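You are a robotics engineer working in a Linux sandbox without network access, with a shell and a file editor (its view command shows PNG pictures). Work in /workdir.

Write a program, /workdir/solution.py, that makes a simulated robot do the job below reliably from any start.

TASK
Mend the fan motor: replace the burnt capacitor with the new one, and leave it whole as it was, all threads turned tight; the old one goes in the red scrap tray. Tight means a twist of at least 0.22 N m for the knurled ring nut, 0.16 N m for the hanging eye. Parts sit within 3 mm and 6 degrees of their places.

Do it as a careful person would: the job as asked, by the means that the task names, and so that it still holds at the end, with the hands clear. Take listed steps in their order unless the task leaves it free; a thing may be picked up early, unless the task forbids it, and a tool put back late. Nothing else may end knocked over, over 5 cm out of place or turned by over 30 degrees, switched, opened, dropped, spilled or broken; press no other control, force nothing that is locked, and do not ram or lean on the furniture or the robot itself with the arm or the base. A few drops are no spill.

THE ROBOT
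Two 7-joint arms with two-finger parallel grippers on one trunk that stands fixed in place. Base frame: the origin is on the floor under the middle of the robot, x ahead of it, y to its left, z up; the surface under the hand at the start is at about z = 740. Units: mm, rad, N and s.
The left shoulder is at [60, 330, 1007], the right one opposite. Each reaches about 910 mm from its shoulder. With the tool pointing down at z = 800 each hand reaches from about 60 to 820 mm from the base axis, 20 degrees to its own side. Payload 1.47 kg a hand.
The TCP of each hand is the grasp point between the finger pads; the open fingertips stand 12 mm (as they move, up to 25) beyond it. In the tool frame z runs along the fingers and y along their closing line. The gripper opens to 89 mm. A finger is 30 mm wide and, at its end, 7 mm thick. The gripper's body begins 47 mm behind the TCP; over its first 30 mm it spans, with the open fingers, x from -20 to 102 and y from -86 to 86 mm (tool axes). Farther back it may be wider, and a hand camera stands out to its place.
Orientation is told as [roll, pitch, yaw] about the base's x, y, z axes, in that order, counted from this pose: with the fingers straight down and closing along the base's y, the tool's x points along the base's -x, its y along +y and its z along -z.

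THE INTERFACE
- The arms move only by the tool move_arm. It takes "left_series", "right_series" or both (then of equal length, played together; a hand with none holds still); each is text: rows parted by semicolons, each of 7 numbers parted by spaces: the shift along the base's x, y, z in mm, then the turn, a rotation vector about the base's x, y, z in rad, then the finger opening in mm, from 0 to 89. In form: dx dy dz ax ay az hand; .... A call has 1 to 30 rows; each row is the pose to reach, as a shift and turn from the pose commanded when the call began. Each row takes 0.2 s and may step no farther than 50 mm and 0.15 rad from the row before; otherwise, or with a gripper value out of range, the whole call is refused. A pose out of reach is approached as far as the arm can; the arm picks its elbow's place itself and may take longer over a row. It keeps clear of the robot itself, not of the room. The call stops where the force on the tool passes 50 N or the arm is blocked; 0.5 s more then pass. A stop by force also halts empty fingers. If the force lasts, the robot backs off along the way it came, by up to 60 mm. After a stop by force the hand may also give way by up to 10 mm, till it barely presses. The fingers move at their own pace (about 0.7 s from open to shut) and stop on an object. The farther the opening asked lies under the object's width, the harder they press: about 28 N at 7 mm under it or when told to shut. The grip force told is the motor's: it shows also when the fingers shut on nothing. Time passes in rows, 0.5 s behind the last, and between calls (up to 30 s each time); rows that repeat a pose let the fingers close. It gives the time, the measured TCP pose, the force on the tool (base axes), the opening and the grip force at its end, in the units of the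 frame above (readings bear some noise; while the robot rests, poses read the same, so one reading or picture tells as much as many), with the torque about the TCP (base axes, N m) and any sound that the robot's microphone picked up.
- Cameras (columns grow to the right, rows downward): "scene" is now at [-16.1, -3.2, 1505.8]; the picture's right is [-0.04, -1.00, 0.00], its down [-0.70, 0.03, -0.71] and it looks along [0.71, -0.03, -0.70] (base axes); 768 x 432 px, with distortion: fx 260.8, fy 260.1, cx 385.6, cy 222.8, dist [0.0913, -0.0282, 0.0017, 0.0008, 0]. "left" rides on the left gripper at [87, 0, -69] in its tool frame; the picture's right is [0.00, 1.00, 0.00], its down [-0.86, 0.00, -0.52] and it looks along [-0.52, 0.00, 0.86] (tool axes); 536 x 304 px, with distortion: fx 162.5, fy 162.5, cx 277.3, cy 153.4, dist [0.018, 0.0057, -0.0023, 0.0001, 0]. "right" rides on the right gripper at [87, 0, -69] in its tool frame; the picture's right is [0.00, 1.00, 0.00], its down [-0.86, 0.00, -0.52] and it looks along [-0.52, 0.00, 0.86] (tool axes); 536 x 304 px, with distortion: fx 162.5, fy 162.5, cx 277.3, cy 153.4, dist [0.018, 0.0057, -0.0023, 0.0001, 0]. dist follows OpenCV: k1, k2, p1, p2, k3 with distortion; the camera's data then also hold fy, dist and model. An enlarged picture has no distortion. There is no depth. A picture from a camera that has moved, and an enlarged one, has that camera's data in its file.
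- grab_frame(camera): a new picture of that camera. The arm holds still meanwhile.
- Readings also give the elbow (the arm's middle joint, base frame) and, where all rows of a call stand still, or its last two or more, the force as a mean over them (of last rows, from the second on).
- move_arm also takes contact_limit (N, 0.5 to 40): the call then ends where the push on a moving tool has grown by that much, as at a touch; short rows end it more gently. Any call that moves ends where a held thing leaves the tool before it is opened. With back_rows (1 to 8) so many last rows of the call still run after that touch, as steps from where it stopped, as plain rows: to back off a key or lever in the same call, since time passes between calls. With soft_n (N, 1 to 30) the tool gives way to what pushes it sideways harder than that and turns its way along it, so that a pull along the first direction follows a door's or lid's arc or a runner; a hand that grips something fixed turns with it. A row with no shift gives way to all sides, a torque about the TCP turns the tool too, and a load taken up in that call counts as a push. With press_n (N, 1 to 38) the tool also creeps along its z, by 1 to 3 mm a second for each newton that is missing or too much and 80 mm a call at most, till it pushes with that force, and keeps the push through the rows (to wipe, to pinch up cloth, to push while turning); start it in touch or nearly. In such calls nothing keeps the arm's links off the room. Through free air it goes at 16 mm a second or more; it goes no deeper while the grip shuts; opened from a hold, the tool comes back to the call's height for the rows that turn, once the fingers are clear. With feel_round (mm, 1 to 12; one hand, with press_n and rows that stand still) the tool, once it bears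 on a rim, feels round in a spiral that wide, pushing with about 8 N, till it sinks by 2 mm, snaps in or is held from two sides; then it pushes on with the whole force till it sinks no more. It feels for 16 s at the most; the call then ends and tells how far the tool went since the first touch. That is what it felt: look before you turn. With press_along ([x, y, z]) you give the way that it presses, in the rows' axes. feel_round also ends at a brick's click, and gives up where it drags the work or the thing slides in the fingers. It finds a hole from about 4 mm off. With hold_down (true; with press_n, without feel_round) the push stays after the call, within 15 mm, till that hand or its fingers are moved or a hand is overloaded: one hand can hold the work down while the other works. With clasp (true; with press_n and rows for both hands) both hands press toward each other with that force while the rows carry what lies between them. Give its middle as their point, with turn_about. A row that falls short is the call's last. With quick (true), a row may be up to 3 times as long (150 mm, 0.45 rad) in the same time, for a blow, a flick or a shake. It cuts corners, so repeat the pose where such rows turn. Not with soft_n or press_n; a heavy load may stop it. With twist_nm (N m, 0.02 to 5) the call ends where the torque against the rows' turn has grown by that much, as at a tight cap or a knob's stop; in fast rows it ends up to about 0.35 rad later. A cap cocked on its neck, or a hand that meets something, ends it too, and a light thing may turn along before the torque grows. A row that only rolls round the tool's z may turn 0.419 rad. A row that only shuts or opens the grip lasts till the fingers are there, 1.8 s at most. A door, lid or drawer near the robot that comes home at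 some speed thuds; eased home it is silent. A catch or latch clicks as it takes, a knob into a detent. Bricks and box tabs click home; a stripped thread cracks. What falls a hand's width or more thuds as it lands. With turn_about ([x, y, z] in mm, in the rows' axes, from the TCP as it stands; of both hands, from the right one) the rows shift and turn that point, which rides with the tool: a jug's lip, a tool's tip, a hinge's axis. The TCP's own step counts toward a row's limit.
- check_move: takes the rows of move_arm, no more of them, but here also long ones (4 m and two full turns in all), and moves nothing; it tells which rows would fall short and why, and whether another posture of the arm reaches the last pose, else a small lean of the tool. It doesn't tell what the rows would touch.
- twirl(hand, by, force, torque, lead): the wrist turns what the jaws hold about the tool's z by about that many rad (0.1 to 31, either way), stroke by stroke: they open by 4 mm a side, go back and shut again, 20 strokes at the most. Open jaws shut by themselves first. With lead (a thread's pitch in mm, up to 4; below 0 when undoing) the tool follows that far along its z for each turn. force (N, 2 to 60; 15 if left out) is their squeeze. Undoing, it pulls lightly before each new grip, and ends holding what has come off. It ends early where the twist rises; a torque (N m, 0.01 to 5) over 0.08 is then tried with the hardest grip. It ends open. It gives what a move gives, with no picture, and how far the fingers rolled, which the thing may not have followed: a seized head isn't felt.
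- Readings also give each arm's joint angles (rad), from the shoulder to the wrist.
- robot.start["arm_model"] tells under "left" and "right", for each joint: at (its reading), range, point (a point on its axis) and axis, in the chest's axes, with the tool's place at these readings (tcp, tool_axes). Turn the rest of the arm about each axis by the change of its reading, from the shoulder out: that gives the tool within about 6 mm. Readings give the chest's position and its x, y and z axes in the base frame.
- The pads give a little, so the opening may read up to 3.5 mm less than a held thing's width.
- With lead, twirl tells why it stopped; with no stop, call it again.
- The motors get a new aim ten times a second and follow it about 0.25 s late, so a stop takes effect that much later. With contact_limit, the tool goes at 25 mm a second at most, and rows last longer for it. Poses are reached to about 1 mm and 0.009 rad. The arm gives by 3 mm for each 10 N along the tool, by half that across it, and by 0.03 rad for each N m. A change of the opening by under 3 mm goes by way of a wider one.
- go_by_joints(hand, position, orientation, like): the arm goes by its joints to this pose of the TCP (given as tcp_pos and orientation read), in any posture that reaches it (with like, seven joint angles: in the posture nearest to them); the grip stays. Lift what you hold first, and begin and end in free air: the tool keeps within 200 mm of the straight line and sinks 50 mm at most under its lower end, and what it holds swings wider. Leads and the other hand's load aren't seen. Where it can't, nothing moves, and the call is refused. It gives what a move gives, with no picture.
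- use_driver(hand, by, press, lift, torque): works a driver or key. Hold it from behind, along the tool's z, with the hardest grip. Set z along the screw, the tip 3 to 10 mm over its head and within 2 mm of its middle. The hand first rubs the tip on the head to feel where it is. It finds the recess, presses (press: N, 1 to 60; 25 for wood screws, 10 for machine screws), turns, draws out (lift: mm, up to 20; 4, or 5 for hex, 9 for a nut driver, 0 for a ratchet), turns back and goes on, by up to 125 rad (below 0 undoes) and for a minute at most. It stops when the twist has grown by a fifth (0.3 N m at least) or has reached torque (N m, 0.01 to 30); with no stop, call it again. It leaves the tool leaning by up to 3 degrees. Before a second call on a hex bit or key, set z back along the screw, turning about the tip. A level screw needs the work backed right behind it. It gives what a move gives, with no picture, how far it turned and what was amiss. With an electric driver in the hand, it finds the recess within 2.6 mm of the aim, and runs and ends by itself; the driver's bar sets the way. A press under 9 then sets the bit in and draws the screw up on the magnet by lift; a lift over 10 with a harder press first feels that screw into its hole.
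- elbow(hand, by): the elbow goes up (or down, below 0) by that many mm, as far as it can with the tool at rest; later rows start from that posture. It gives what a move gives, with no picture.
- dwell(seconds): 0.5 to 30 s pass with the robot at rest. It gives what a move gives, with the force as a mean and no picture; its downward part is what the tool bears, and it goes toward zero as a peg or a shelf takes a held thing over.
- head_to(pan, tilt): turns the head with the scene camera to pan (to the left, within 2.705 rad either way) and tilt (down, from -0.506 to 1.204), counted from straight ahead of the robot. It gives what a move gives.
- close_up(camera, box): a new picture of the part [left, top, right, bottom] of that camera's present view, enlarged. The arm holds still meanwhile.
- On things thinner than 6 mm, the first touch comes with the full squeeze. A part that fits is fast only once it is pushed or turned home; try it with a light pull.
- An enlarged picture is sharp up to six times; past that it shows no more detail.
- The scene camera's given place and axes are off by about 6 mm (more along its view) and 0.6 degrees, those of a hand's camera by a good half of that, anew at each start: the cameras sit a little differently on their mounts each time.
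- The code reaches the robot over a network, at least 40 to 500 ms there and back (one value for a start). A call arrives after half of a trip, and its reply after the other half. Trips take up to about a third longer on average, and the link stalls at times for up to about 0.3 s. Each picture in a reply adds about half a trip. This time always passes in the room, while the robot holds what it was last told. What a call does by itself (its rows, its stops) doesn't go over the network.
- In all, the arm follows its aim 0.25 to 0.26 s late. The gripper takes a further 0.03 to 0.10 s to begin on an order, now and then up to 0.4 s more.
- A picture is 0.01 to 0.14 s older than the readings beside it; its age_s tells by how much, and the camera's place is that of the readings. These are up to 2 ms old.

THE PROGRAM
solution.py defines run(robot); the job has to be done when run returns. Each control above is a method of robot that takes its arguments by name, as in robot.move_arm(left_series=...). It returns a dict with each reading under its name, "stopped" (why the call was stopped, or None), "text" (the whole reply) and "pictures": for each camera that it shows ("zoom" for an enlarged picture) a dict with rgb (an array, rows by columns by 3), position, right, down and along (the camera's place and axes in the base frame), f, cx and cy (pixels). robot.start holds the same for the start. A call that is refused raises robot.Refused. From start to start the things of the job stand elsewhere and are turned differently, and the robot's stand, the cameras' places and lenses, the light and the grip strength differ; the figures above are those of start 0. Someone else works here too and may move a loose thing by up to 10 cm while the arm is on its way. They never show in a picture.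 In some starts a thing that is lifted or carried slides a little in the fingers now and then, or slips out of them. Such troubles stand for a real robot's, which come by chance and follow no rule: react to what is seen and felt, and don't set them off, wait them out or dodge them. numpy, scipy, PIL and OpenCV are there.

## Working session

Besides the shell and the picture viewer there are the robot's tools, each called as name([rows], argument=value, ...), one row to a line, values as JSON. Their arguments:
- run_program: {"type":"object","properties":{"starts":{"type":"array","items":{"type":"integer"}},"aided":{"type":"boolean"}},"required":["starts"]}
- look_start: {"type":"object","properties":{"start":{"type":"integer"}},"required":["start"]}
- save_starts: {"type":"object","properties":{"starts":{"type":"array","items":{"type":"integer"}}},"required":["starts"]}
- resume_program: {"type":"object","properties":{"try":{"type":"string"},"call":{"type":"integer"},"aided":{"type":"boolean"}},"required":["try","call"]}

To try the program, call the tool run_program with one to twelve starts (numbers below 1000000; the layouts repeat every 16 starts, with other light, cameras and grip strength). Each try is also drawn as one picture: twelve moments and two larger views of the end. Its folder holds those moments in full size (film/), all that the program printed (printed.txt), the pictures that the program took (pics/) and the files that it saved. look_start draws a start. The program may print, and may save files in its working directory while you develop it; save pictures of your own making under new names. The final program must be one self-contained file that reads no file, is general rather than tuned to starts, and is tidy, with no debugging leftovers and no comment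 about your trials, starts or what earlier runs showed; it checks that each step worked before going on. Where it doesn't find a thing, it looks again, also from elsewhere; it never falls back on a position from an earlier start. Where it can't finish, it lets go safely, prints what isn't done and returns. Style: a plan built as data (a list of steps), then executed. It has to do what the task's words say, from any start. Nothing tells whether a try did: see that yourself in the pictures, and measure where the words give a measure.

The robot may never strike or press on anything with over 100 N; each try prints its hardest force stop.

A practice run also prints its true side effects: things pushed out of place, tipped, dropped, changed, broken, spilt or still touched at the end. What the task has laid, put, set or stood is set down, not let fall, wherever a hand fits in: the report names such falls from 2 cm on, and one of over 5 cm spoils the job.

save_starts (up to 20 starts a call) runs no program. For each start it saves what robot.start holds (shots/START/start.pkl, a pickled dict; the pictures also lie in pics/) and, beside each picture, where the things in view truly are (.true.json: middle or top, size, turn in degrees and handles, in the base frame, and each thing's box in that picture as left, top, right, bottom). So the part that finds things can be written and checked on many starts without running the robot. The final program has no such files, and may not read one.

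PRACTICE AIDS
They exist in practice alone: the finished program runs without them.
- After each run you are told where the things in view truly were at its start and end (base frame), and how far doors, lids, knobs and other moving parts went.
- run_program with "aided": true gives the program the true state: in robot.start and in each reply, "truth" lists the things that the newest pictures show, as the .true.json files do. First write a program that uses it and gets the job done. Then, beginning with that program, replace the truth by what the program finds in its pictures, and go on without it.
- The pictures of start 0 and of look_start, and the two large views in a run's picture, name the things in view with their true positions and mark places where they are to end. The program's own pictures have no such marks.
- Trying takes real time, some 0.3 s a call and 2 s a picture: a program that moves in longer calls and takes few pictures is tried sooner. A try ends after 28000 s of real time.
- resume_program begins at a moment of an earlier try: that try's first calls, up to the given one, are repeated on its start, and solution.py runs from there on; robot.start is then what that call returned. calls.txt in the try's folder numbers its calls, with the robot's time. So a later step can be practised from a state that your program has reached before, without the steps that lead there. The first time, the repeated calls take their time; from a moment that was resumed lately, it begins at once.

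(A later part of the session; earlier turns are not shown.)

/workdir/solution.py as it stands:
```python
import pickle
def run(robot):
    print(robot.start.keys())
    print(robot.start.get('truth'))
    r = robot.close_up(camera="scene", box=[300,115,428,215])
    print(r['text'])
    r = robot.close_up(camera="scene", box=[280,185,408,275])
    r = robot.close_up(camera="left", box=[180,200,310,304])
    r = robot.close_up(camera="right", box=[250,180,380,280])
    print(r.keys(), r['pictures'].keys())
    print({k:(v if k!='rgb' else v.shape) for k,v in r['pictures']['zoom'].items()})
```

View /workdir/dev/all.png

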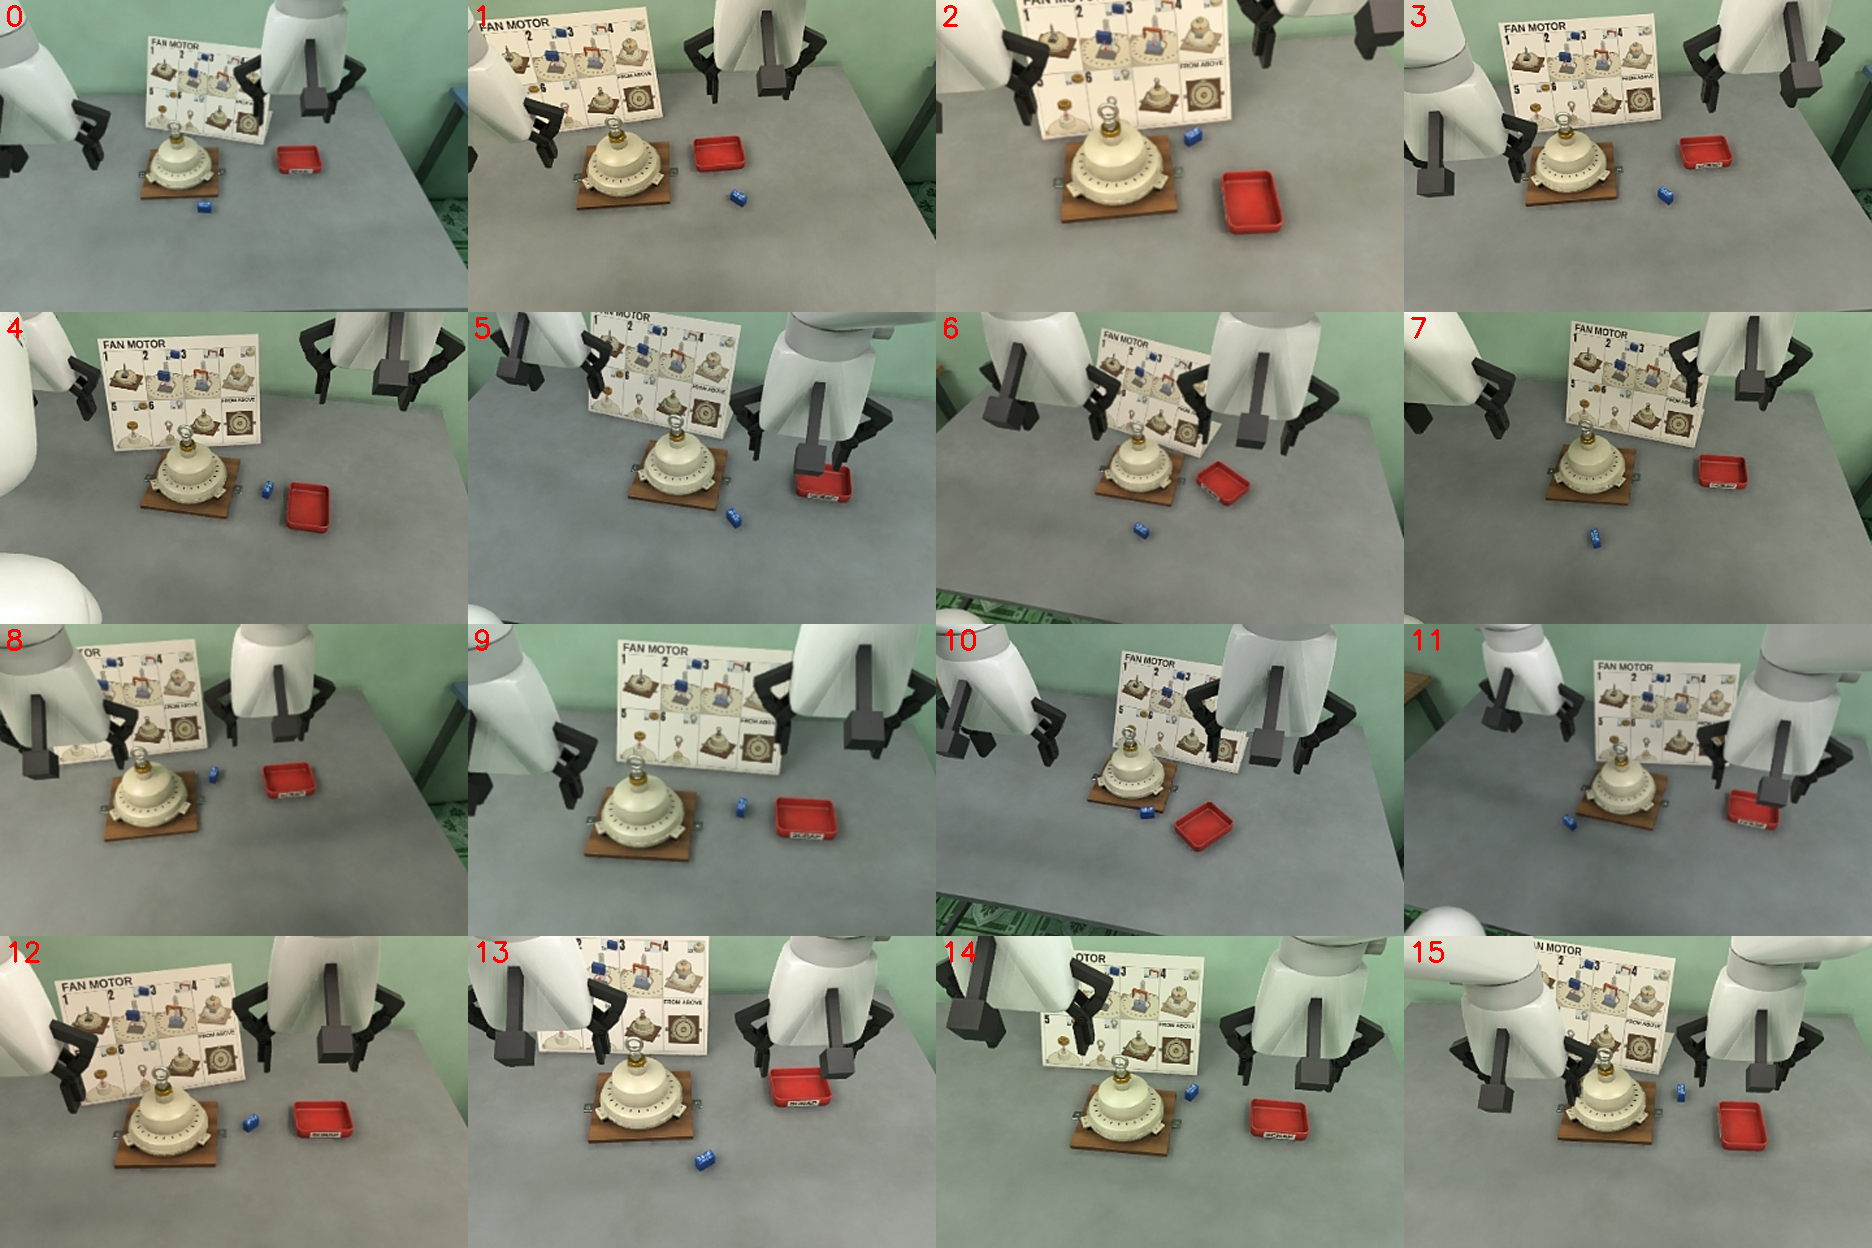

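```bash
cd /workdir; cat > dev/base.py <<'EOF'
import math
import numpy as np
import cv2
from scipy.spatial.transform import Rotation as Rot

DOWN = np.diag([-1.0, 1.0, -1.0])

def rpy(o):
    return Rot.from_euler('xyz', o)

class Arm:
    def __init__(self, robot, side):
        self.robot, self.side = robot, side
        self.take(robot.start)
        self.grip = self.opening
    def take(self, r):
        s = self.side
        self.r = r
        self.pos = np.array(r[s + '_tcp_pos'], float)
        self.rot = rpy(r[s + '_orientation'])
        self.opening = r[s + '_opening']
        self.force = np.array(r[s + '_wrist_force'])
        self.torque = np.array(r[s + '_ft_torque'])
        self.joints = np.array(r[s + '_joint angles'])
        return r
    def show(self, tag=''):
        r = self.r
        s = self.side
        extra = [l for l in r['text'].split('\n') if not l.startswith(('left_', 'right_', 'chest', 'head', 'time'))]
        print(f"[{tag}] t={r['time']} pos={self.pos} o={r[s+'_orientation']} F={self.force} T={self.torque} open={self.opening} gf={r[s+'_gripper_force']} j={self.joints} stop={r['stopped']} {extra}")
    def rows(self, rows, **kw):
        txt = '; '.join(' '.join(f'{v:.4f}' for v in row) for row in rows)
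        return self.take(self.robot.move_arm(**{self.side + '_series': txt}, **kw))
    def go(self, pos=None, o=None, grip=None, step=40, hold=0, tag='go', **kw):
        pos = self.pos if pos is None else np.array(pos, float)
        rot = self.rot if o is None else rpy(o)
        if grip is not None: self.grip = grip
        self.grip = min(89, self.grip)
        d = pos - self.pos
        a = (rot * self.rot.inv()).as_rotvec()
        n = max(1, math.ceil(np.linalg.norm(d) / step), math.ceil(np.linalg.norm(a) / 0.14))
        rows = [[*(d * k / n), *(a * k / n), self.grip] for k in range(1, n + 1)]
        rows += [rows[-1]] * hold
        r = self.rows(rows, **kw)
        self.show(tag)
        return r
    def rel(self, d, **kw):
        return self.go(self.pos + np.array(d, float), **kw)
    def twirl(self, **kw):
        r = self.take(self.robot.twirl(hand=self.side, **kw))
        self.show('twirl')
        return r
    def snap(self):
        return self.robot.grab_frame(camera=self.side)
    def zoom(self, box):
        return self.robot.close_up(camera=self.side, box=box)

def project(pic, P):
    d = np.asarray(P, float) - pic['position']
    x, y, z = d @ pic['right'], d @ pic['down'], d @ pic['along']
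    return np.array([pic['cx'] + pic['f'] * x / z, pic['cy'] + pic.get('fy', pic['f']) * y / z])

def scene_zoom(robot, P, w=128):
    pic = robot.start['pictures'].get('scene') if 'pictures' in robot.start and 'scene' in robot.start['pictures'] else None
    if pic is None:
        pic = robot.grab_frame(camera='scene')['pictures']['scene']
    u, v = project(pic, P)
    h = w * 432 / 768
    return robot.close_up(camera='scene', box=[int(u - w / 2), int(v - h / 2), int(u + w / 2), int(v + h / 2)])
EOF
cat > dev/e1.py <<'EOF'
def run(robot):
    L, R = Arm(robot, 'left'), Arm(robot, 'right')
    R.go([330, -330, 1150])
    r = L.go([650, 100, 1080])
    print(r.keys(), r['pictures'].keys())
    print(r['text'])
    L.go([720, 50, 1080], o=[0,-0.4,0])
    L.snap()
    L.zoom([170, 50, 380, 170])
    L.go([700, 150, 990], o=[0,0,0])
    L.snap()
    L.zoom([200, 80, 350, 165])
    L.go([640, 150, 990], o=[0,0,0])
    L.snap()
    L.zoom([200, 80, 350, 165])
    L.go([400, 400, 1100], o=[0,0,0])
    robot.close_up(camera="scene", box=[300,115,428,215])
EOF
cat dev/base.py dev/e1.py > solution.py
```

```text
(no output)
```

run_program(starts=[0], aided=true)

```text
start 0: the program ran to its end; ended at 15 s after 13 calls; force stops 0; side effects: none; picture: runs/003_start0/film.png
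truly, at the start (base frame, mm): canopy middle [700.0, 150.0, 840.0], turned -90.0 degrees; new capacitor middle [556.0, 76.0, 754.0], turned -96.0 degrees; knurled ring nut middle [700.0, 150.0, 884.0], turned -90.0 degrees; hanging eye middle [700.0, 150.0, 920.0], turned -90.0 degrees; fan scrap tray top [730.0, -210.0, 744.0], turned -90.0 degrees
truly, at the end (base frame, mm): canopy middle [700.0, 150.0, 840.0], turned -90.0 degrees; new capacitor middle [556.0, 76.0, 754.0], turned -96.0 degrees; knurled ring nut middle [700.0, 150.0, 884.0], turned -90.0 degrees; hanging eye middle [700.0, 150.0, 920.0], turned -90.0 degrees; fan scrap tray top [730.0, -210.0, 744.0], turned -90.0 degrees
01.1 1079.3] o=[0.0, -0.002, 0.0] F=[ 0.1  0.8 -0.4] T=[-0.03 -0.02  0.03] open=89.3 gf=0.0 j=[ 0.667  0.787 -0.775  0.696  0.532  1.787 -2.953] stop=None ["left joints allow a turn about the tool's z of: [0.175, -6.109]"]
dict_keys(['stopped', 'text', 'time', 'left_tcp_pos', 'left_orientation', 'left_wrist_force', 'left_ft_torque', 'left_opening', 'left_gripper_force', 'left_joint angles', 'left_elbow', 'right_tcp_pos', 'right_orientation', 'right_wrist_force', 'right_ft_torque', 'right_opening', 'right_gripper_force', 'right_joint angles', 'right_elbow', "left joints allow a turn about the tool's z of", 'chest position', 'chest axes', 'head pan, tilt', 'truth', 'pictures']) dict_keys([])
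time: 5.5
left_tcp_pos: [648.5, 101.1, 1079.3]
left_orientation: [0.0, -0.002, 0.0]
left_wrist_force: [0.1, 0.8, -0.4]
left_ft_torque: [-0.03, -0.02, 0.03]
left_opening: 89.3
left_gripper_force: 0.0
left_joint angles: [0.667, 0.787, -0.775, 0.696, 0.532, 1.787, -2.953]
left_elbow: [268.0, 211.6, 1188.4]
right_tcp_pos: [327.6, -330.4, 1147.7]
right_orientation: [0.0, 0.0, 0.0]
right_wrist_force: [0.4, 0.2, 0.2]
right_ft_torque: [0.0, 0.0, -0.01]
right_opening: 89.0
right_gripper_force: 0.1
right_joint angles: [0.557, -0.712, -0.316, 2.082, -0.208, 1.742, -2.864]
right_elbow: [-63.8, -423.6, 1261.7]
left joints allow a turn about the tool's z of: [0.175, -6.109]
chest position: [0.1, -0.2, 1006.9]
chest axes: [[1.0, 0.0, 0.0], [0.0, 1.0, 0.0], [0.0, 0.0, 1.0]]
head pan, tilt: [-0.037, 0.775]
[go] t=7.5 pos=[ 719.2   50.1 1080.6] o=[-0.002, -0.394, 0.002] F=[-0.1  0.2  0. ] T=[0.02 0.02 0.01] open=89.3 gf=0.2 j=[ 0.899  0.771 -0.897  0.951  0.496  1.246 -2.922] stop=None ["left joints allow a turn about the tool's z of: [0.175, -6.109]"]
[go] t=9.7 pos=[701.5 149.9 991.6] o=[0.004, -0.002, -0.001] F=[ 0.5 -0.5  0.3] T=[ 0.02 -0.02 -0.02] open=89.3 gf=0.0 j=[ 0.583  0.881 -0.735  0.806  0.541  1.595 -3.067] stop=None ["left joints allow a turn about the tool's z of: [0.0, -6.283]"]
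[go] t=11.9 pos=[638.5 149.1 986.9] o=[0.0, -0.004, -0.002] F=[ 0.3 -0.1  0.7] T=[-0.06 -0.01 -0.02] open=89.3 gf=0.1 j=[ 0.796  0.557 -0.698  1.351  0.354  1.354 -3.042] stop=None ["left joints allow a turn about the tool's z of: [0.0, -6.283]"]
[go] t=14.9 pos=[ 403.2  402.5 1102.2] o=[-0.003, -0.004, -0.002] F=[ 0.2  0.2 -0.3] T=[ 0.02 -0.04  0.01] open=89.3 gf=0.1 j=[ 0.768 -0.609 -0.684  2.049 -0.368  1.585 -2.971] stop=None ["left joints allow a turn about the tool's z of: [1.047, -6.283]"]
```

```bash
cd /workdir; cat > dev/mont.py <<'EOF'
import sys, glob, cv2, numpy as np, os
# usage: mont.py out cols width files...
out, cols, w = sys.argv[1], int(sys.argv[2]), int(sys.argv[3])
fs = sys.argv[4:]
ims=[]
for f in fs:
    im=cv2.imread(f); s=w/im.shape[1]
    im=cv2.resize(im,None,fx=s,fy=s,interpolation=cv2.INTER_CUBIC if s>1 else cv2.INTER_AREA)
    im=im[:, :w]
    if im.shape[1]<w: im=np.pad(im,((0,0),(0,w-im.shape[1]),(0,0)))
    lab=f.split('/')[-3][:14]+'/'+os.path.basename(f)[:-4] if f.count('/')>=2 else f
    cv2.putText(im,lab,(4,16),0,0.5,(0,0,255),1,cv2.LINE_AA)
    ims.append(im)
rows=[]
for i in range(0,len(ims),cols):
    r=ims[i:i+cols]; h=max(x.shape[0] for x in r)
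    r=[np.pad(x,((0,h-x.shape[0]),(0,0),(0,0))) for x in r]
    while len(r)<cols: r.append(np.zeros_like(r[0]))
    rows.append(np.hstack(r))
cv2.imwrite(out,np.vstack(rows))
EOF
ls runs/003_start0/pics/*.png; python3 dev/mont.py dev/m.png 2 768 $(ls runs/003_start0/pics/*.png | grep -v 000_)
```

```text
runs/003_start0/pics/000_left.png
runs/003_start0/pics/000_right.png
runs/003_start0/pics/000_scene.png
runs/003_start0/pics/005_left.png
runs/003_start0/pics/006_zoom.png
runs/003_start0/pics/008_left.png
runs/003_start0/pics/009_zoom.png
runs/003_start0/pics/012_left.png
runs/003_start0/pics/013_zoom.png
runs/003_start0/pics/015_zoom.png
```

View /workdir/dev/m.png

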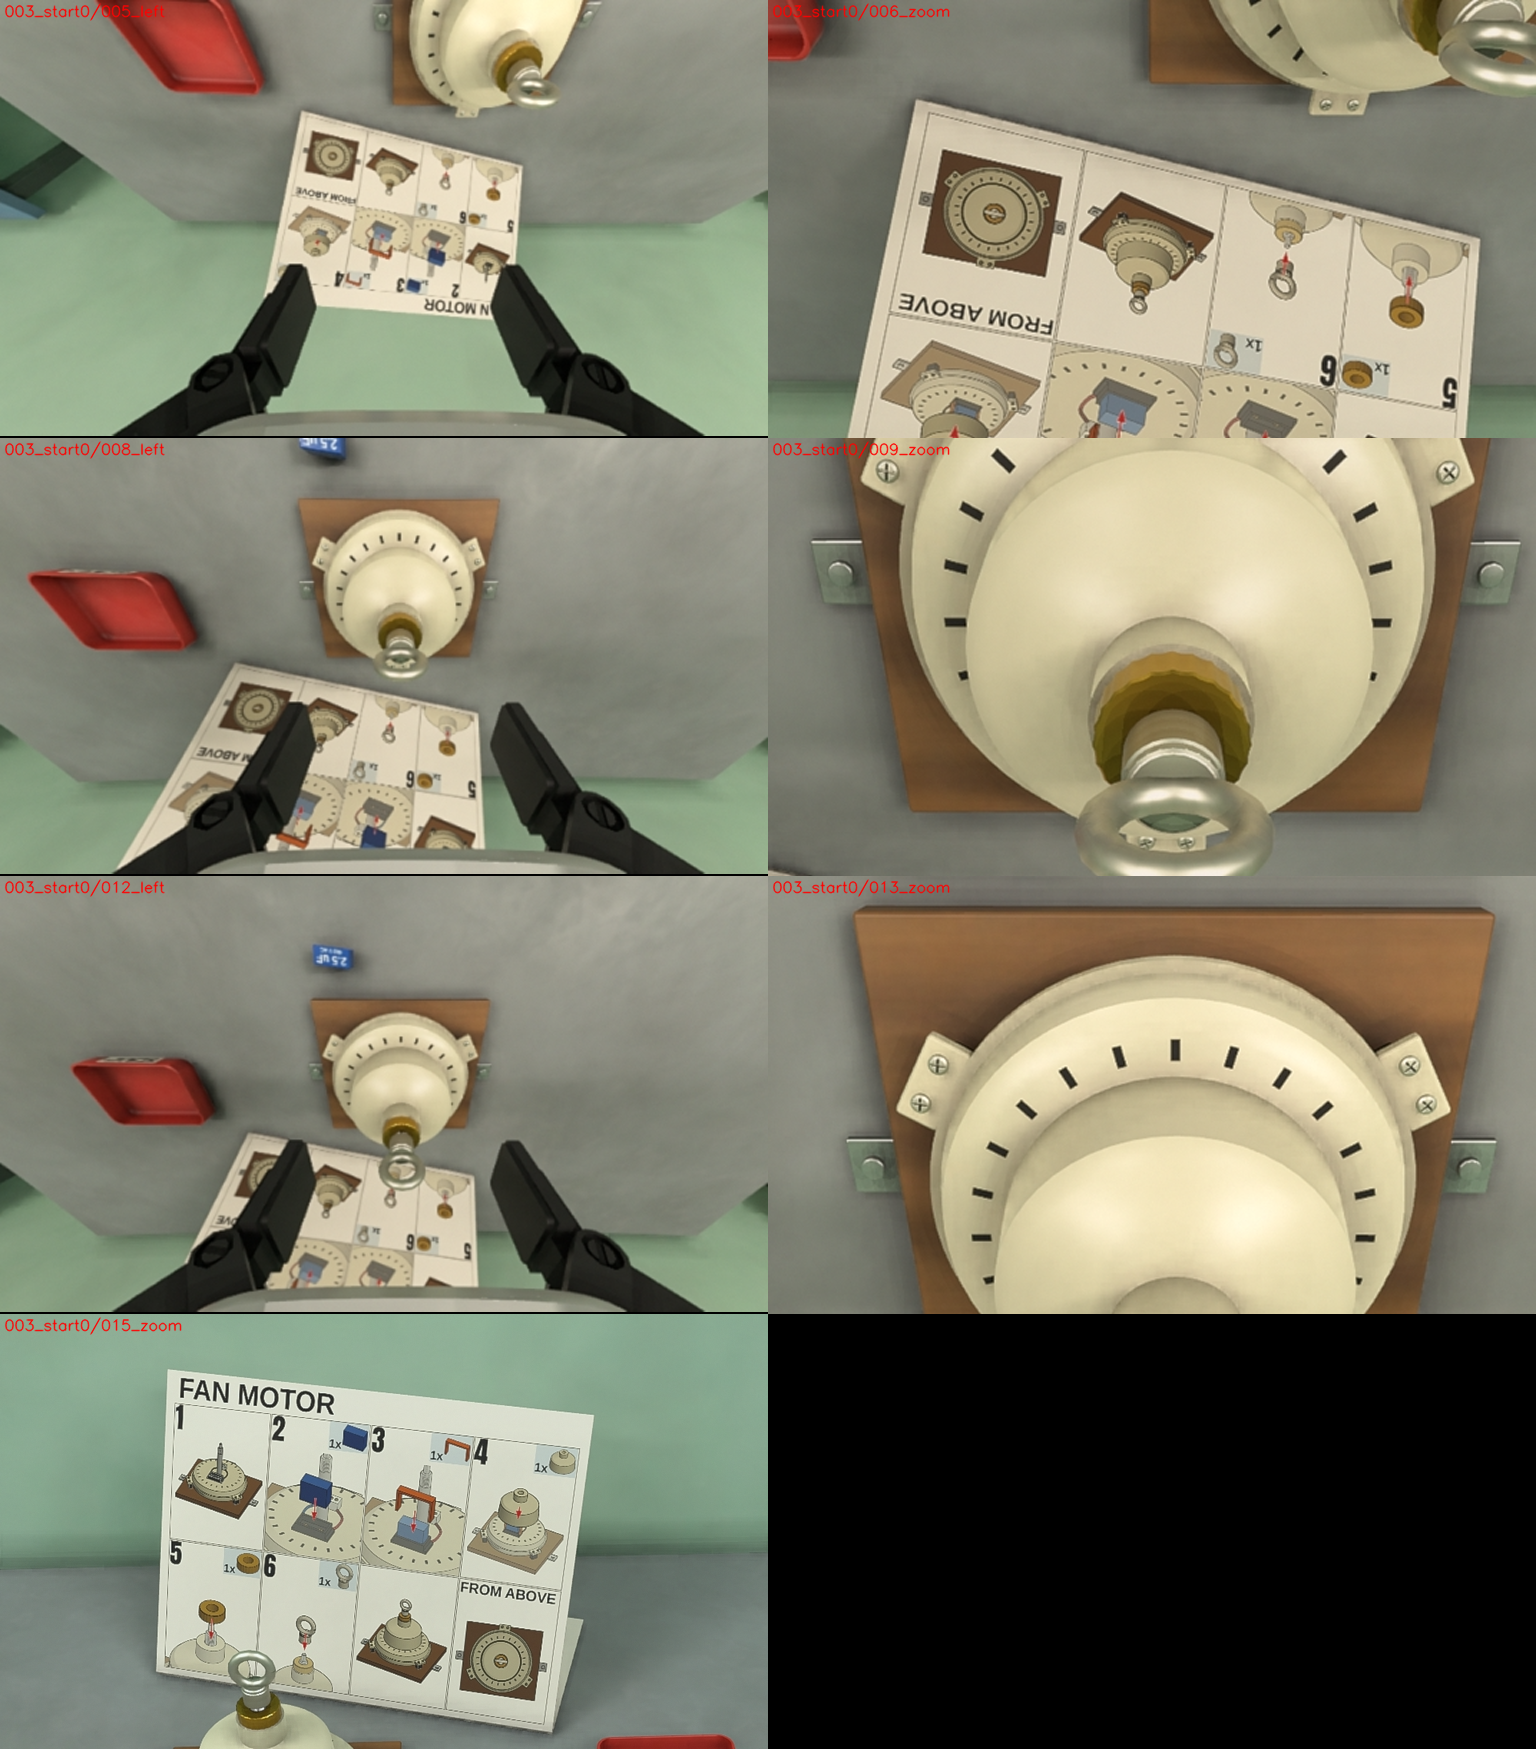

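```bash
cd /workdir; python3 - <<'EOF'
s=open('dev/base.py').read()
s=s.replace("""        self.grip = self.opening
""","""        self.grip = self.opening
        self.sync()
    def sync(self):
        self.cpos, self.crot = self.pos.copy(), self.rot
""")
s=s.replace("""        pos = self.pos if pos is None else np.array(pos, float)
        rot = self.rot if o is None else rpy(o)""","""        pos = self.cpos if pos is None else np.array(pos, float)
        rot = self.crot if o is None else rpy(o)""")
s=s.replace("""        d = pos - self.pos
        a = (rot * self.rot.inv()).as_rotvec()""","""        d = pos - self.cpos
        a = (rot * self.crot.inv()).as_rotvec()""")
s=s.replace("""        r = self.rows(rows, **kw)
        self.show(tag)""","""        r = self.rows(rows, **kw)
        self.cpos, self.crot = pos, rot
        if r['stopped']: self.sync()
        self.show(tag)""")
s=s.replace("return self.go(self.pos + np.array(d, float), **kw)","return self.go(self.cpos + np.array(d, float), **kw)")
s=s.replace("""        self.show('twirl')""","""        self.sync()
        self.show('twirl')""")
s=s.replace("""    def snap(self):""","""    def dwell(self, t=1):
        r = self.take(self.robot.dwell(seconds=t))
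        self.show('dwell')
    def snap(self):""")
s=s.replace("""        print(f"[{tag}] t={r['time']} pos={self.pos} o={r[s+'_orientation']} F={self.force} T={self.torque} open={self.opening} gf={r[s+'_gripper_force']} j={self.joints} stop={r['stopped']} {extra}")""",
"""        print(f"[{tag}] t={r['time']} p={r[s+'_tcp_pos']} o={r[s+'_orientation']} F={r[s+'_wrist_force']} T={r[s+'_ft_torque']} op={self.opening} gf={r[s+'_gripper_force']} j7={self.joints[6]}", r['stopped'] or '', extra or '')""")
open('dev/base.py','w').write(s)
EOF
cat > dev/e2.py <<'EOF'
def run(robot):
    L, R = Arm(robot, 'left'), Arm(robot, 'right')
    R.go([330, -330, 1150])
    L.go([700, 150, 1000], o=[0,0,math.pi/2])
    L.dwell(1)
    L.dwell(2)
    for d in [0.5,0.5,0.5,1,1,-0.5,-0.5,-0.5,-1,-1]:
        L.rel([d,0,0])
    for d in [0.5,0.5,0.5,-0.5,-0.5,-0.5]:
        L.rel([0,d,d])
    L.go([700,150,930], grip=40, step=20)
    L.dwell(1)
    L.snap()
    L.go(grip=0)
    L.snap()
    L.twirl(by=-3, force=20, lead=-1.5)
    L.snap()
    print(scene_zoom(robot,[700,150,900])['truth'])
EOF
cat dev/base.py dev/e2.py > solution.py
```

```text
(no output)
```

run_program(starts=[0], aided=true)

```text
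start 0: the program ran to its end; ended at 47 s after 28 calls; force stops 0; side effects: none; picture: runs/004_start0/film.png
truly, at the start (base frame, mm): canopy middle [700.0, 150.0, 840.0], turned -90.0 degrees; new capacitor middle [556.0, 76.0, 754.0], turned -96.0 degrees; knurled ring nut middle [700.0, 150.0, 884.0], turned -90.0 degrees; hanging eye middle [700.0, 150.0, 920.0], turned -90.0 degrees; fan scrap tray top [730.0, -210.0, 744.0], turned -90.0 degrees
truly, at the end (base frame, mm): canopy middle [700.0, 150.0, 840.0], turned -90.0 degrees; new capacitor middle [556.0, 76.0, 754.0], turned -96.0 degrees; knurled ring nut middle [700.0, 150.0, 884.0], turned -90.0 degrees; hanging eye middle [700.0, 150.0, 921.0], turned 63.0 degrees; fan scrap tray top [730.0, -210.0, 744.0], turned -90.0 degrees; leaflet middle [963.0, 70.0, 873.0], turned -105.0 degrees; red scrap tray middle [730.0, -210.0, 755.0], turned -90.0 degrees
"left joints allow a turn about the tool's z of: [1.571, -4.538]"]
[go] t=21.8 p=[700.2, 152.2, 1001.5] o=[-0.002, 0.004, 1.569] F=[0.8, -0.6, 0.1] T=[0.01, -0.01, -0.01] op=89.3 gf=0.0 j7=-1.492  ["left joints allow a turn about the tool's z of: [1.571, -4.538]"]
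[go] t=22.6 p=[699.4, 151.2, 1001.7] o=[-0.003, 0.004, 1.569] F=[0.0, -0.1, -0.2] T=[-0.01, 0.01, 0.02] op=89.3 gf=0.1 j7=-1.492  ["left joints allow a turn about the tool's z of: [1.571, -4.538]"]
[go] t=23.5 p=[700.3, 151.0, 999.8] o=[-0.002, 0.004, 1.569] F=[-0.1, 0.0, 0.7] T=[0.01, -0.01, -0.04] op=89.3 gf=0.0 j7=-1.491  ["left joints allow a turn about the tool's z of: [1.571, -4.538]"]
[go] t=24.3 p=[700.6, 150.9, 1000.4] o=[-0.002, 0.004, 1.569] F=[-0.8, 0.3, 0.5] T=[0.0, -0.01, 0.0] op=89.3 gf=0.1 j7=-1.491  ["left joints allow a turn about the tool's z of: [1.571, -4.538]"]
[go] t=25.8 p=[699.3, 150.4, 930.1] o=[-0.002, 0.005, 1.569] F=[0.6, 0.9, 1.1] T=[-0.05, -0.05, 0.0] op=39.5 gf=0.0 j7=-1.552  ["left joints allow a turn about the tool's z of: [1.571, -4.712]"]
[dwell] t=27.4 p=[699.4, 150.6, 930.1] o=[-0.003, 0.004, 1.569] F=[-0.7, 0.4, 0.3] T=[0.0, 0.01, -0.01] op=39.5 gf=0.1 j7=-1.552  
[go] t=28.8 p=[700.0, 150.5, 930.3] o=[-0.005, 0.004, 1.569] F=[2.5, -0.5, -0.7] T=[0.0, -0.02, -0.02] op=21.8 gf=28.0 j7=-1.552  ["left joints allow a turn about the tool's z of: [1.571, -4.712]"]
[twirl] t=46.7 p=[700.0, 149.5, 930.9] o=[-0.006, 0.005, -1.73] F=[-0.2, 0.7, 0.3] T=[-0.01, 0.0, 0.04] op=33.6 gf=0.0 j7=1.363  ['fingers rolled: -3.002', 'strokes: 3']
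[{'name': 'canopy', 'centre': [700.0, 150.0, 840.0], 'size': [119.0, 119.0, 76.0], 'yaw': -90.0, 'tilt': 0, 'foot_top_z': [802.0, 878.0]}, {'name': 'new capacitor', 'centre': [556.0, 76.0, 754.0], 'size': [38.0, 18.0, 28.0], 'yaw': -96.0, 'tilt': 0, 'foot_top_z': [740.0, 768.0]}, {'name': 'knurled ring nut', 'centre': [700.0, 150.0, 884.0], 'size': [36.0, 36.0, 12.0], 'yaw': -90.0, 'tilt': 0, 'foot_top_z': [878.0, 890.0]}, {'name': 'hanging eye', 'centre': [700.0, 150.0, 921.0], 'size': [41.0, 22.0, 52.0], 'yaw': 63.0, 'tilt': 0, 'foot_top_z': [895.0, 947.0]}, {'name': 'fan scrap tray', 'top': [730.0, -210.0, 744.0], 'size': [124.0, 94.0], 'yaw': -90.0}, {'name': 'leaflet', 'centre': [963.0, 70.0, 873.0], 'size': [420.0, 193.0, 265.0], 'yaw': -105.0, 'tilt': 0, 'foot_top_z': [740.0, 1005.0]}, {'name': 'red scrap tray', 'centre': [730.0, -210.0, 755.0], 'size': [130.0, 100.0, 30.0], 'yaw': -90.0, 'tilt': 0, 'foot_top_z': [740.0, 770.0]}]
```

```bash
cd /workdir; d=$(ls -d runs/* | tail -1); cat $d/printed.txt | cut -c1-400; python3 dev/mont.py dev/m.png 2 600 $(ls $d/pics/*.png | grep -v /000_)
```

```text
[go] t=2.0 p=[326.9, -330.4, 1147.6] o=[0.002, 0.0, 0.0] F=[0.1, 1.1, 0.6] T=[-0.02, 0.0, 0.02] op=89.0 gf=0.0 j7=-2.864  ["right joints allow a turn about the tool's z of: [6.283, -1.571]"]
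[go] t=5.8 p=[698.6, 151.4, 1000.1] o=[-0.003, 0.004, 1.569] F=[0.0, -0.7, 0.6] T=[0.0, 0.02, -0.03] op=89.3 gf=0.1 j7=-1.496  ["left joints allow a turn about the tool's z of: [1.571, -4.712]"]
[dwell] t=7.5 p=[698.5, 151.4, 1000.0] o=[-0.002, 0.004, 1.569] F=[-0.1, 0.2, 0.0] T=[0.04, 0.0, -0.02] op=89.3 gf=0.0 j7=-1.496  
[dwell] t=10.1 p=[698.5, 151.4, 1000.0] o=[-0.002, 0.004, 1.569] F=[0.1, 0.7, -0.6] T=[0.02, 0.02, 0.03] op=89.3 gf=0.1 j7=-1.496  
[go] t=10.9 p=[699.4, 151.1, 1001.1] o=[-0.002, 0.004, 1.569] F=[1.3, -0.1, 0.2] T=[0.01, 0.05, 0.01] op=89.3 gf=0.1 j7=-1.494  ["left joints allow a turn about the tool's z of: [1.571, -4.538]"]
[go] t=12.5 p=[699.5, 150.8, 1000.6] o=[-0.002, 0.004, 1.569] F=[-0.4, 0.9, -1.0] T=[-0.01, 0.0, 0.02] op=89.3 gf=0.1 j7=-1.494  ["left joints allow a turn about the tool's z of: [1.571, -4.538]"]
[go] t=13.4 p=[700.5, 151.0, 999.2] o=[-0.002, 0.004, 1.569] F=[0.1, 0.3, 0.7] T=[0.02, 0.03, -0.01] op=89.3 gf=0.1 j7=-1.492  ["left joints allow a turn about the tool's z of: [1.571, -4.538]"]
[go] t=14.2 p=[701.2, 151.1, 999.2] o=[-0.002, 0.004, 1.569] F=[-0.5, -0.3, 0.6] T=[-0.01, 0.01, 0.02] op=89.3 gf=0.1 j7=-1.491  ["left joints allow a turn about the tool's z of: [1.571, -4.538]"]
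[go] t=15.1 p=[703.4, 151.0, 1000.5] o=[-0.002, 0.004, 1.569] F=[0.3, 0.1, 0.1] T=[-0.01, 0.0, 0.01] op=89.3 gf=0.0 j7=-1.485  ["left joints allow a turn about the tool's z of: [1.571, -4.538]"]
[go] t=15.9 p=[703.3, 151.1, 1000.4] o=[-0.002, 0.004, 1.569] F=[0.1, -0.5, 0.2] T=[0.03, 0.04, 0.02] op=89.3 gf=0.1 j7=-1.485  ["left joints allow a turn about the tool's z of: [1.571, -4.538]"]
[go] t=16.7 p=[703.3, 151.1, 1000.4] o=[-0.002, 0.004, 1.569] F=[0.0, -0.2, -0.3] T=[0.01, 0.01, 0.01] op=89.3 gf=0.1 j7=-1.485  ["left joints allow a turn about the tool's z of: [1.571, -4.538]"]
[go] t=17.6 p=[702.4, 150.9, 1000.4] o=[-0.002, 0.004, 1.569] F=[0.7, -0.9, -0.9] T=[-0.01, 0.0, 0.0] op=89.3 gf=0.1 j7=-1.487  ["left joints allow a turn about the tool's z of: [1.571, -4.538]"]
[go] t=18.4 p=[701.1, 151.1, 1000.4] o=[-0.002, 0.004, 1.569] F=[-0.4, 0.5, 0.1] T=[0.0, 0.01, 0.01] op=89.3 gf=0.0 j7=-1.489  ["left joints allow a turn about the tool's z of: [1.571, -4.538]"]
[go] t=19.2 p=[700.1, 150.7, 1000.9] o=[-0.003, 0.004, 1.569] F=[-0.2, -1.2, 0.7] T=[0.01, 0.01, 0.01] op=89.3 gf=0.0 j7=-1.492  ["left joints allow a turn about the tool's z of: [1.571, -4.538]"]
[go] t=20.1 p=[700.2, 151.1, 1000.2] o=[-0.002, 0.004, 1.569] F=[0.2, -0.2, 0.6] T=[0.04, -0.01, 0.01] op=89.3 gf=0.2 j7=-1.492  ["left joints allow a turn about the tool's z of: [1.571, -4.538]"]
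[go] t=20.9 p=[700.2, 151.1, 1000.4] o=[-0.002, 0.004, 1.569] F=[0.2, 1.1, 0.5] T=[0.03, -0.01, 0.02] op=89.3 gf=0.1 j7=-1.492  ["left joints allow a turn about the tool's z of: [1.571, -4.538]"]
[go] t=21.8 p=[700.2, 152.2, 1001.5] o=[-0.002, 0.004, 1.569] F=[0.8, -0.6, 0.1] T=[0.01, -0.01, -0.01] op=89.3 gf=0.0 j7=-1.492  ["left joints allow a turn about the tool's z of: [1.571, -4.538]"]
[go] t=22.6 p=[699.4, 151.2, 1001.7] o=[-0.003, 0.004, 1.569] F=[0.0, -0.1, -0.2] T=[-0.01, 0.01, 0.02] op=89.3 gf=0.1 j7=-1.492  ["left joints allow a turn about the tool's z of: [1.571, -4.538]"]
[go] t=23.5 p=[700.3, 151.0, 999.8] o=[-0.002, 0.004, 1.569] F=[-0.1, 0.0, 0.7] T=[0.01, -0.01, -0.04] op=89.3 gf=0.0 j7=-1.491  ["left joints allow a turn about the tool's z of: [1.571, -4.538]"]
[go] t=24.3 p=[700.6, 150.9, 1000.4] o=[-0.002, 0.004, 1.569] F=[-0.8, 0.3, 0.5] T=[0.0, -0.01, 0.0] op=89.3 gf=0.1 j7=-1.491  ["left joints allow a turn about the tool's z of: [1.571, -4.538]"]
[go] t=25.8 p=[699.3, 150.4, 930.1] o=[-0.002, 0.005, 1.569] F=[0.6, 0.9, 1.1] T=[-0.05, -0.05, 0.0] op=39.5 gf=0.0 j7=-1.552  ["left joints allow a turn about the tool's z of: [1.571, -4.712]"]
[dwell] t=27.4 p=[699.4, 150.6, 930.1] o=[-0.003, 0.004, 1.569] F=[-0.7, 0.4, 0.3] T=[0.0, 0.01, -0.01] op=39.5 gf=0.1 j7=-1.552  
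[go] t=28.8 p=[700.0, 150.5, 930.3] o=[-0.005, 0.004, 1.569] F=[2.5, -0.5, -0.7] T=[0.0, -0.02, -0.02] op=21.8 gf=28.0 j7=-1.552  ["left joints allow a turn about the tool's z of: [1.571, -4.712]"]
[twirl] t=46.7 p=[700.0, 149.5, 930.9] o=[-0.006, 0.005, -1.73] F=[-0.2, 0.7, 0.3] T=[-0.01, 0.0, 0.04] op=33.6 gf=0.0 j7=1.363  ['fingers rolled: -3.002', 'strokes: 3']
[{'name': 'canopy', 'centre': [700.0, 150.0, 840.0], 'size': [119.0, 119.0, 76.0], 'yaw': -90.0, 'tilt': 0, 'foot_top_z': [802.0, 878.0]}, {'name': 'new capacitor', 'centre': [556.0, 76.0, 754.0], 'size': [38.0, 18.0, 28.0], 'yaw': -96.0, 'tilt': 0, 'foot_top_z': [740.0, 768.0]}, {'name': 'knurled ring nut', 'centre': [700.0, 150.0, 884.0], 'size': [36.0, 36.0, 12.0], 'yaw': -90.0, 'tilt': 0, 'foo
```

View /workdir/dev/m.png

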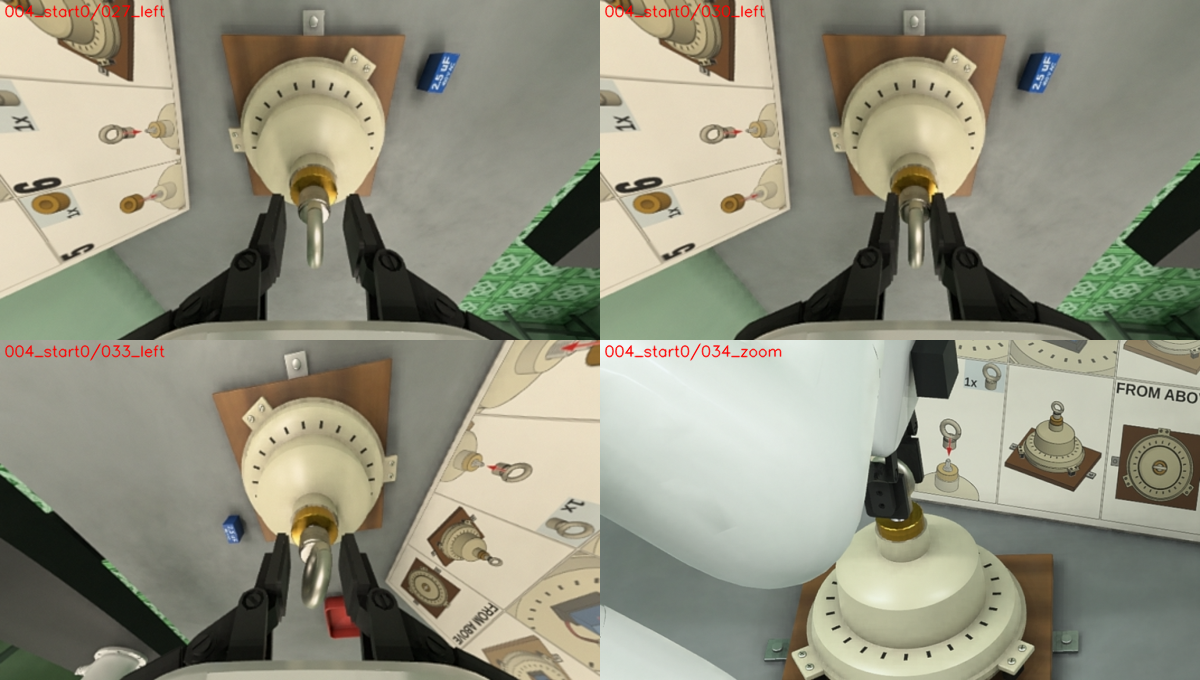

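```bash
cd /workdir; python3 - <<'EOF'
s=open('dev/base.py').read()
s=s.replace("if not l.startswith(('left_', 'right_', 'chest', 'head', 'time'))]","if not l.startswith(('left', 'right', 'chest', 'head', 'time'))]")
s=s.replace("""    def dwell(self""","""    def fine(self, pos, n=3, tol=0.4):
        pos = np.array(pos, float)
        for _ in range(n):
            e = pos - self.pos
            if np.abs(e).max() < tol: break
            self.rel(e * 0.8, tag='fine')
    def roll(self, ang, dz=0, tag='roll', step=0.3, **kw):
        n = max(1, math.ceil(abs(ang) / step))
        rows = [[0, 0, dz * k / n, 0, 0, ang * k / n, self.grip] for k in range(1, n + 1)]
        r = self.rows(rows, **kw)
        self.cpos = self.cpos + [0, 0, dz]
        self.crot = Rot.from_rotvec([0, 0, ang]) * self.crot
        if r['stopped']: self.sync()
        self.show(tag)
        return r
    def dwell(self""")
s+='''
def truth(r, *names):
    for t in r.get('truth', []):
        if not names or any(n in t['name'] for n in names):
            print('   T', {k: v for k, v in t.items() if k != 'box'})
'''
open('dev/base.py','w').write(s)
EOF
cat > dev/e3.py <<'EOF'
def run(robot):
    L, R = Arm(robot, 'left'), Arm(robot, 'right')
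    R.go([330, -330, 1150])
    L.go([700, 150, 1000], o=[0,0,math.pi/2])
    L.go([700,150,938], grip=55, step=20)
    L.fine([700,150,938])
    for k in range(12):
        L.go(grip=0, tag='shut')
        if k==0: L.snap()
        L.roll(0.15, tag='break')
        L.roll(math.pi-0.15, 0.75)
        z = L.cpos.copy()
        r = L.rel([0,0,6], contact_limit=6, step=2, tag='pull')
        if not r['stopped'] and L.force[2] > -4:
            break
        L.go(z, tag='back')
        L.go(grip=55, tag='open')
        L.roll(-math.pi, step=0.4)
        truth(L.snap(), 'eye')
    L.rel([0,0,25], step=10)
    truth(L.snap(), 'eye')
    L.roll(-math.pi*1.5, step=0.4)
    truth(L.snap(), 'eye')
    scene_zoom(robot,[700,150,900])
EOF
cat dev/base.py dev/e3.py > solution.py
```

```text
(no output)
```

run_program(starts=[0], aided=true)

```text
start 0: the program ran to its end; ended at 100 s after 70 calls; force stops 0; side effects: fan eye is still touched; picture: runs/005_start0/film.png
truly, at the start (base frame, mm): canopy middle [700.0, 150.0, 840.0], turned -90.0 degrees; new capacitor middle [556.0, 76.0, 754.0], turned -96.0 degrees; knurled ring nut middle [700.0, 150.0, 884.0], turned -90.0 degrees; hanging eye middle [700.0, 150.0, 920.0], turned -90.0 degrees; fan scrap tray top [730.0, -210.0, 744.0], turned -90.0 degrees
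truly, at the end (base frame, mm): canopy middle [700.0, 150.0, 840.0], turned -90.0 degrees; new capacitor middle [556.0, 76.0, 754.0], turned -96.0 degrees; knurled ring nut middle [700.0, 150.0, 884.0], turned -90.0 degrees; hanging eye middle [697.0, 145.0, 950.0], turned 2.0 degrees; fan scrap tray top [730.0, -210.0, 744.0], turned -90.0 degrees; leaflet middle [963.0, 70.0, 873.0], turned -105.0 degrees; red scrap tray middle [730.0, -210.0, 755.0], turned -90.0 degrees
0, 'tilt': 0, 'foot_top_z': [898.0, 950.0]}
[shut] t=78.8 p=[699.9, 148.4, 942.0] o=[-0.009, 0.005, 1.592] F=[-3.0, 1.0, 1.8] T=[0.0, 0.15, 0.04] op=8.4 gf=28.0 j7=-1.447  
[break] t=79.6 p=[700.1, 148.4, 942.0] o=[-0.009, 0.005, 1.74] F=[-6.6, 0.2, 2.3] T=[0.02, 0.28, -0.02] op=8.4 gf=28.1 j7=-1.304  
[roll] t=82.2 p=[700.3, 151.3, 942.6] o=[-0.011, 0.004, -1.546] F=[-5.4, 2.3, 0.4] T=[0.0, -0.05, -0.02] op=8.4 gf=28.0 j7=1.569  
[pull] t=83.7 p=[700.3, 151.3, 942.6] o=[-0.01, 0.005, -1.536] F=[-5.7, 2.2, -0.8] T=[-0.04, -0.08, 0.01] op=8.4 gf=28.4 j7=1.581 stopped in row 3 (left hand): the force on the tool changed by as much as was asked; the commanded pose now lies on the row's line, as far along as the tool got ["stopped in row 3 (left hand): the force on the tool changed by as much as was asked; the commanded pose now lies on the row's line, as far along as the tool got"]
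[back] t=84.5 p=[700.4, 151.2, 942.6] o=[-0.012, 0.005, -1.534] F=[-11.5, 8.1, 1.1] T=[-0.05, -0.08, -0.05] op=8.4 gf=27.7 j7=1.585  
[open] t=86.6 p=[700.3, 151.2, 942.6] o=[-0.009, 0.005, -1.533] F=[-0.8, -0.1, 0.7] T=[0.02, -0.02, -0.04] op=54.3 gf=0.0 j7=1.585  
[roll] t=88.8 p=[702.4, 145.9, 941.0] o=[-0.016, 0.009, 1.59] F=[-0.5, 0.1, -0.2] T=[-0.01, 0.01, 0.01] op=54.3 gf=0.0 j7=-1.435  
   T {'name': 'hanging eye', 'centre': [700.0, 150.0, 925.0], 'size': [41.0, 22.0, 52.0], 'yaw': 92.0, 'tilt': 0, 'foot_top_z': [899.0, 951.0]}
[shut] t=90.2 p=[700.2, 145.0, 942.6] o=[-0.007, 0.002, 1.595] F=[-6.6, 1.1, 2.1] T=[0.02, 0.23, 0.05] op=8.2 gf=28.3 j7=-1.426  
[break] t=91.1 p=[700.7, 145.1, 942.6] o=[-0.009, 0.002, 1.742] F=[-3.7, 0.1, 1.9] T=[0.0, 0.28, -0.04] op=8.2 gf=28.2 j7=-1.283  
[roll] t=93.7 p=[700.8, 153.4, 943.6] o=[-0.021, 0.023, -1.536] F=[-6.4, 8.2, 1.9] T=[0.24, 0.21, -0.04] op=8.2 gf=27.9 j7=1.6  
[pull] t=95.1 p=[701.4, 145.7, 947.9] o=[-0.016, 0.009, -1.545] F=[-3.3, -0.1, 0.8] T=[-0.02, 0.1, 0.01] op=8.2 gf=15.2 j7=1.604  
[go] t=96.3 p=[701.9, 147.7, 973.5] o=[-0.014, 0.007, -1.547] F=[0.7, -0.2, -0.4] T=[0.0, 0.01, 0.0] op=8.2 gf=27.2 j7=1.625  
   T {'name': 'hanging eye', 'centre': [702.0, 152.0, 951.0], 'size': [41.0, 22.0, 52.0], 'yaw': -88.0, 'tilt': 5, 'foot_top_z': [922.0, 979.0]}
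[roll] t=99.6 p=[700.8, 145.5, 973.3] o=[-0.018, 0.003, 0.027] F=[0.3, 0.5, -0.4] T=[0.01, -0.03, 0.01] op=8.2 gf=28.1 j7=-2.923  
   T {'name': 'hanging eye', 'centre': [697.0, 145.0, 950.0], 'size': [41.0, 22.0, 52.0], 'yaw': 2.0, 'tilt': 5, 'foot_top_z': [922.0, 979.0]}
```

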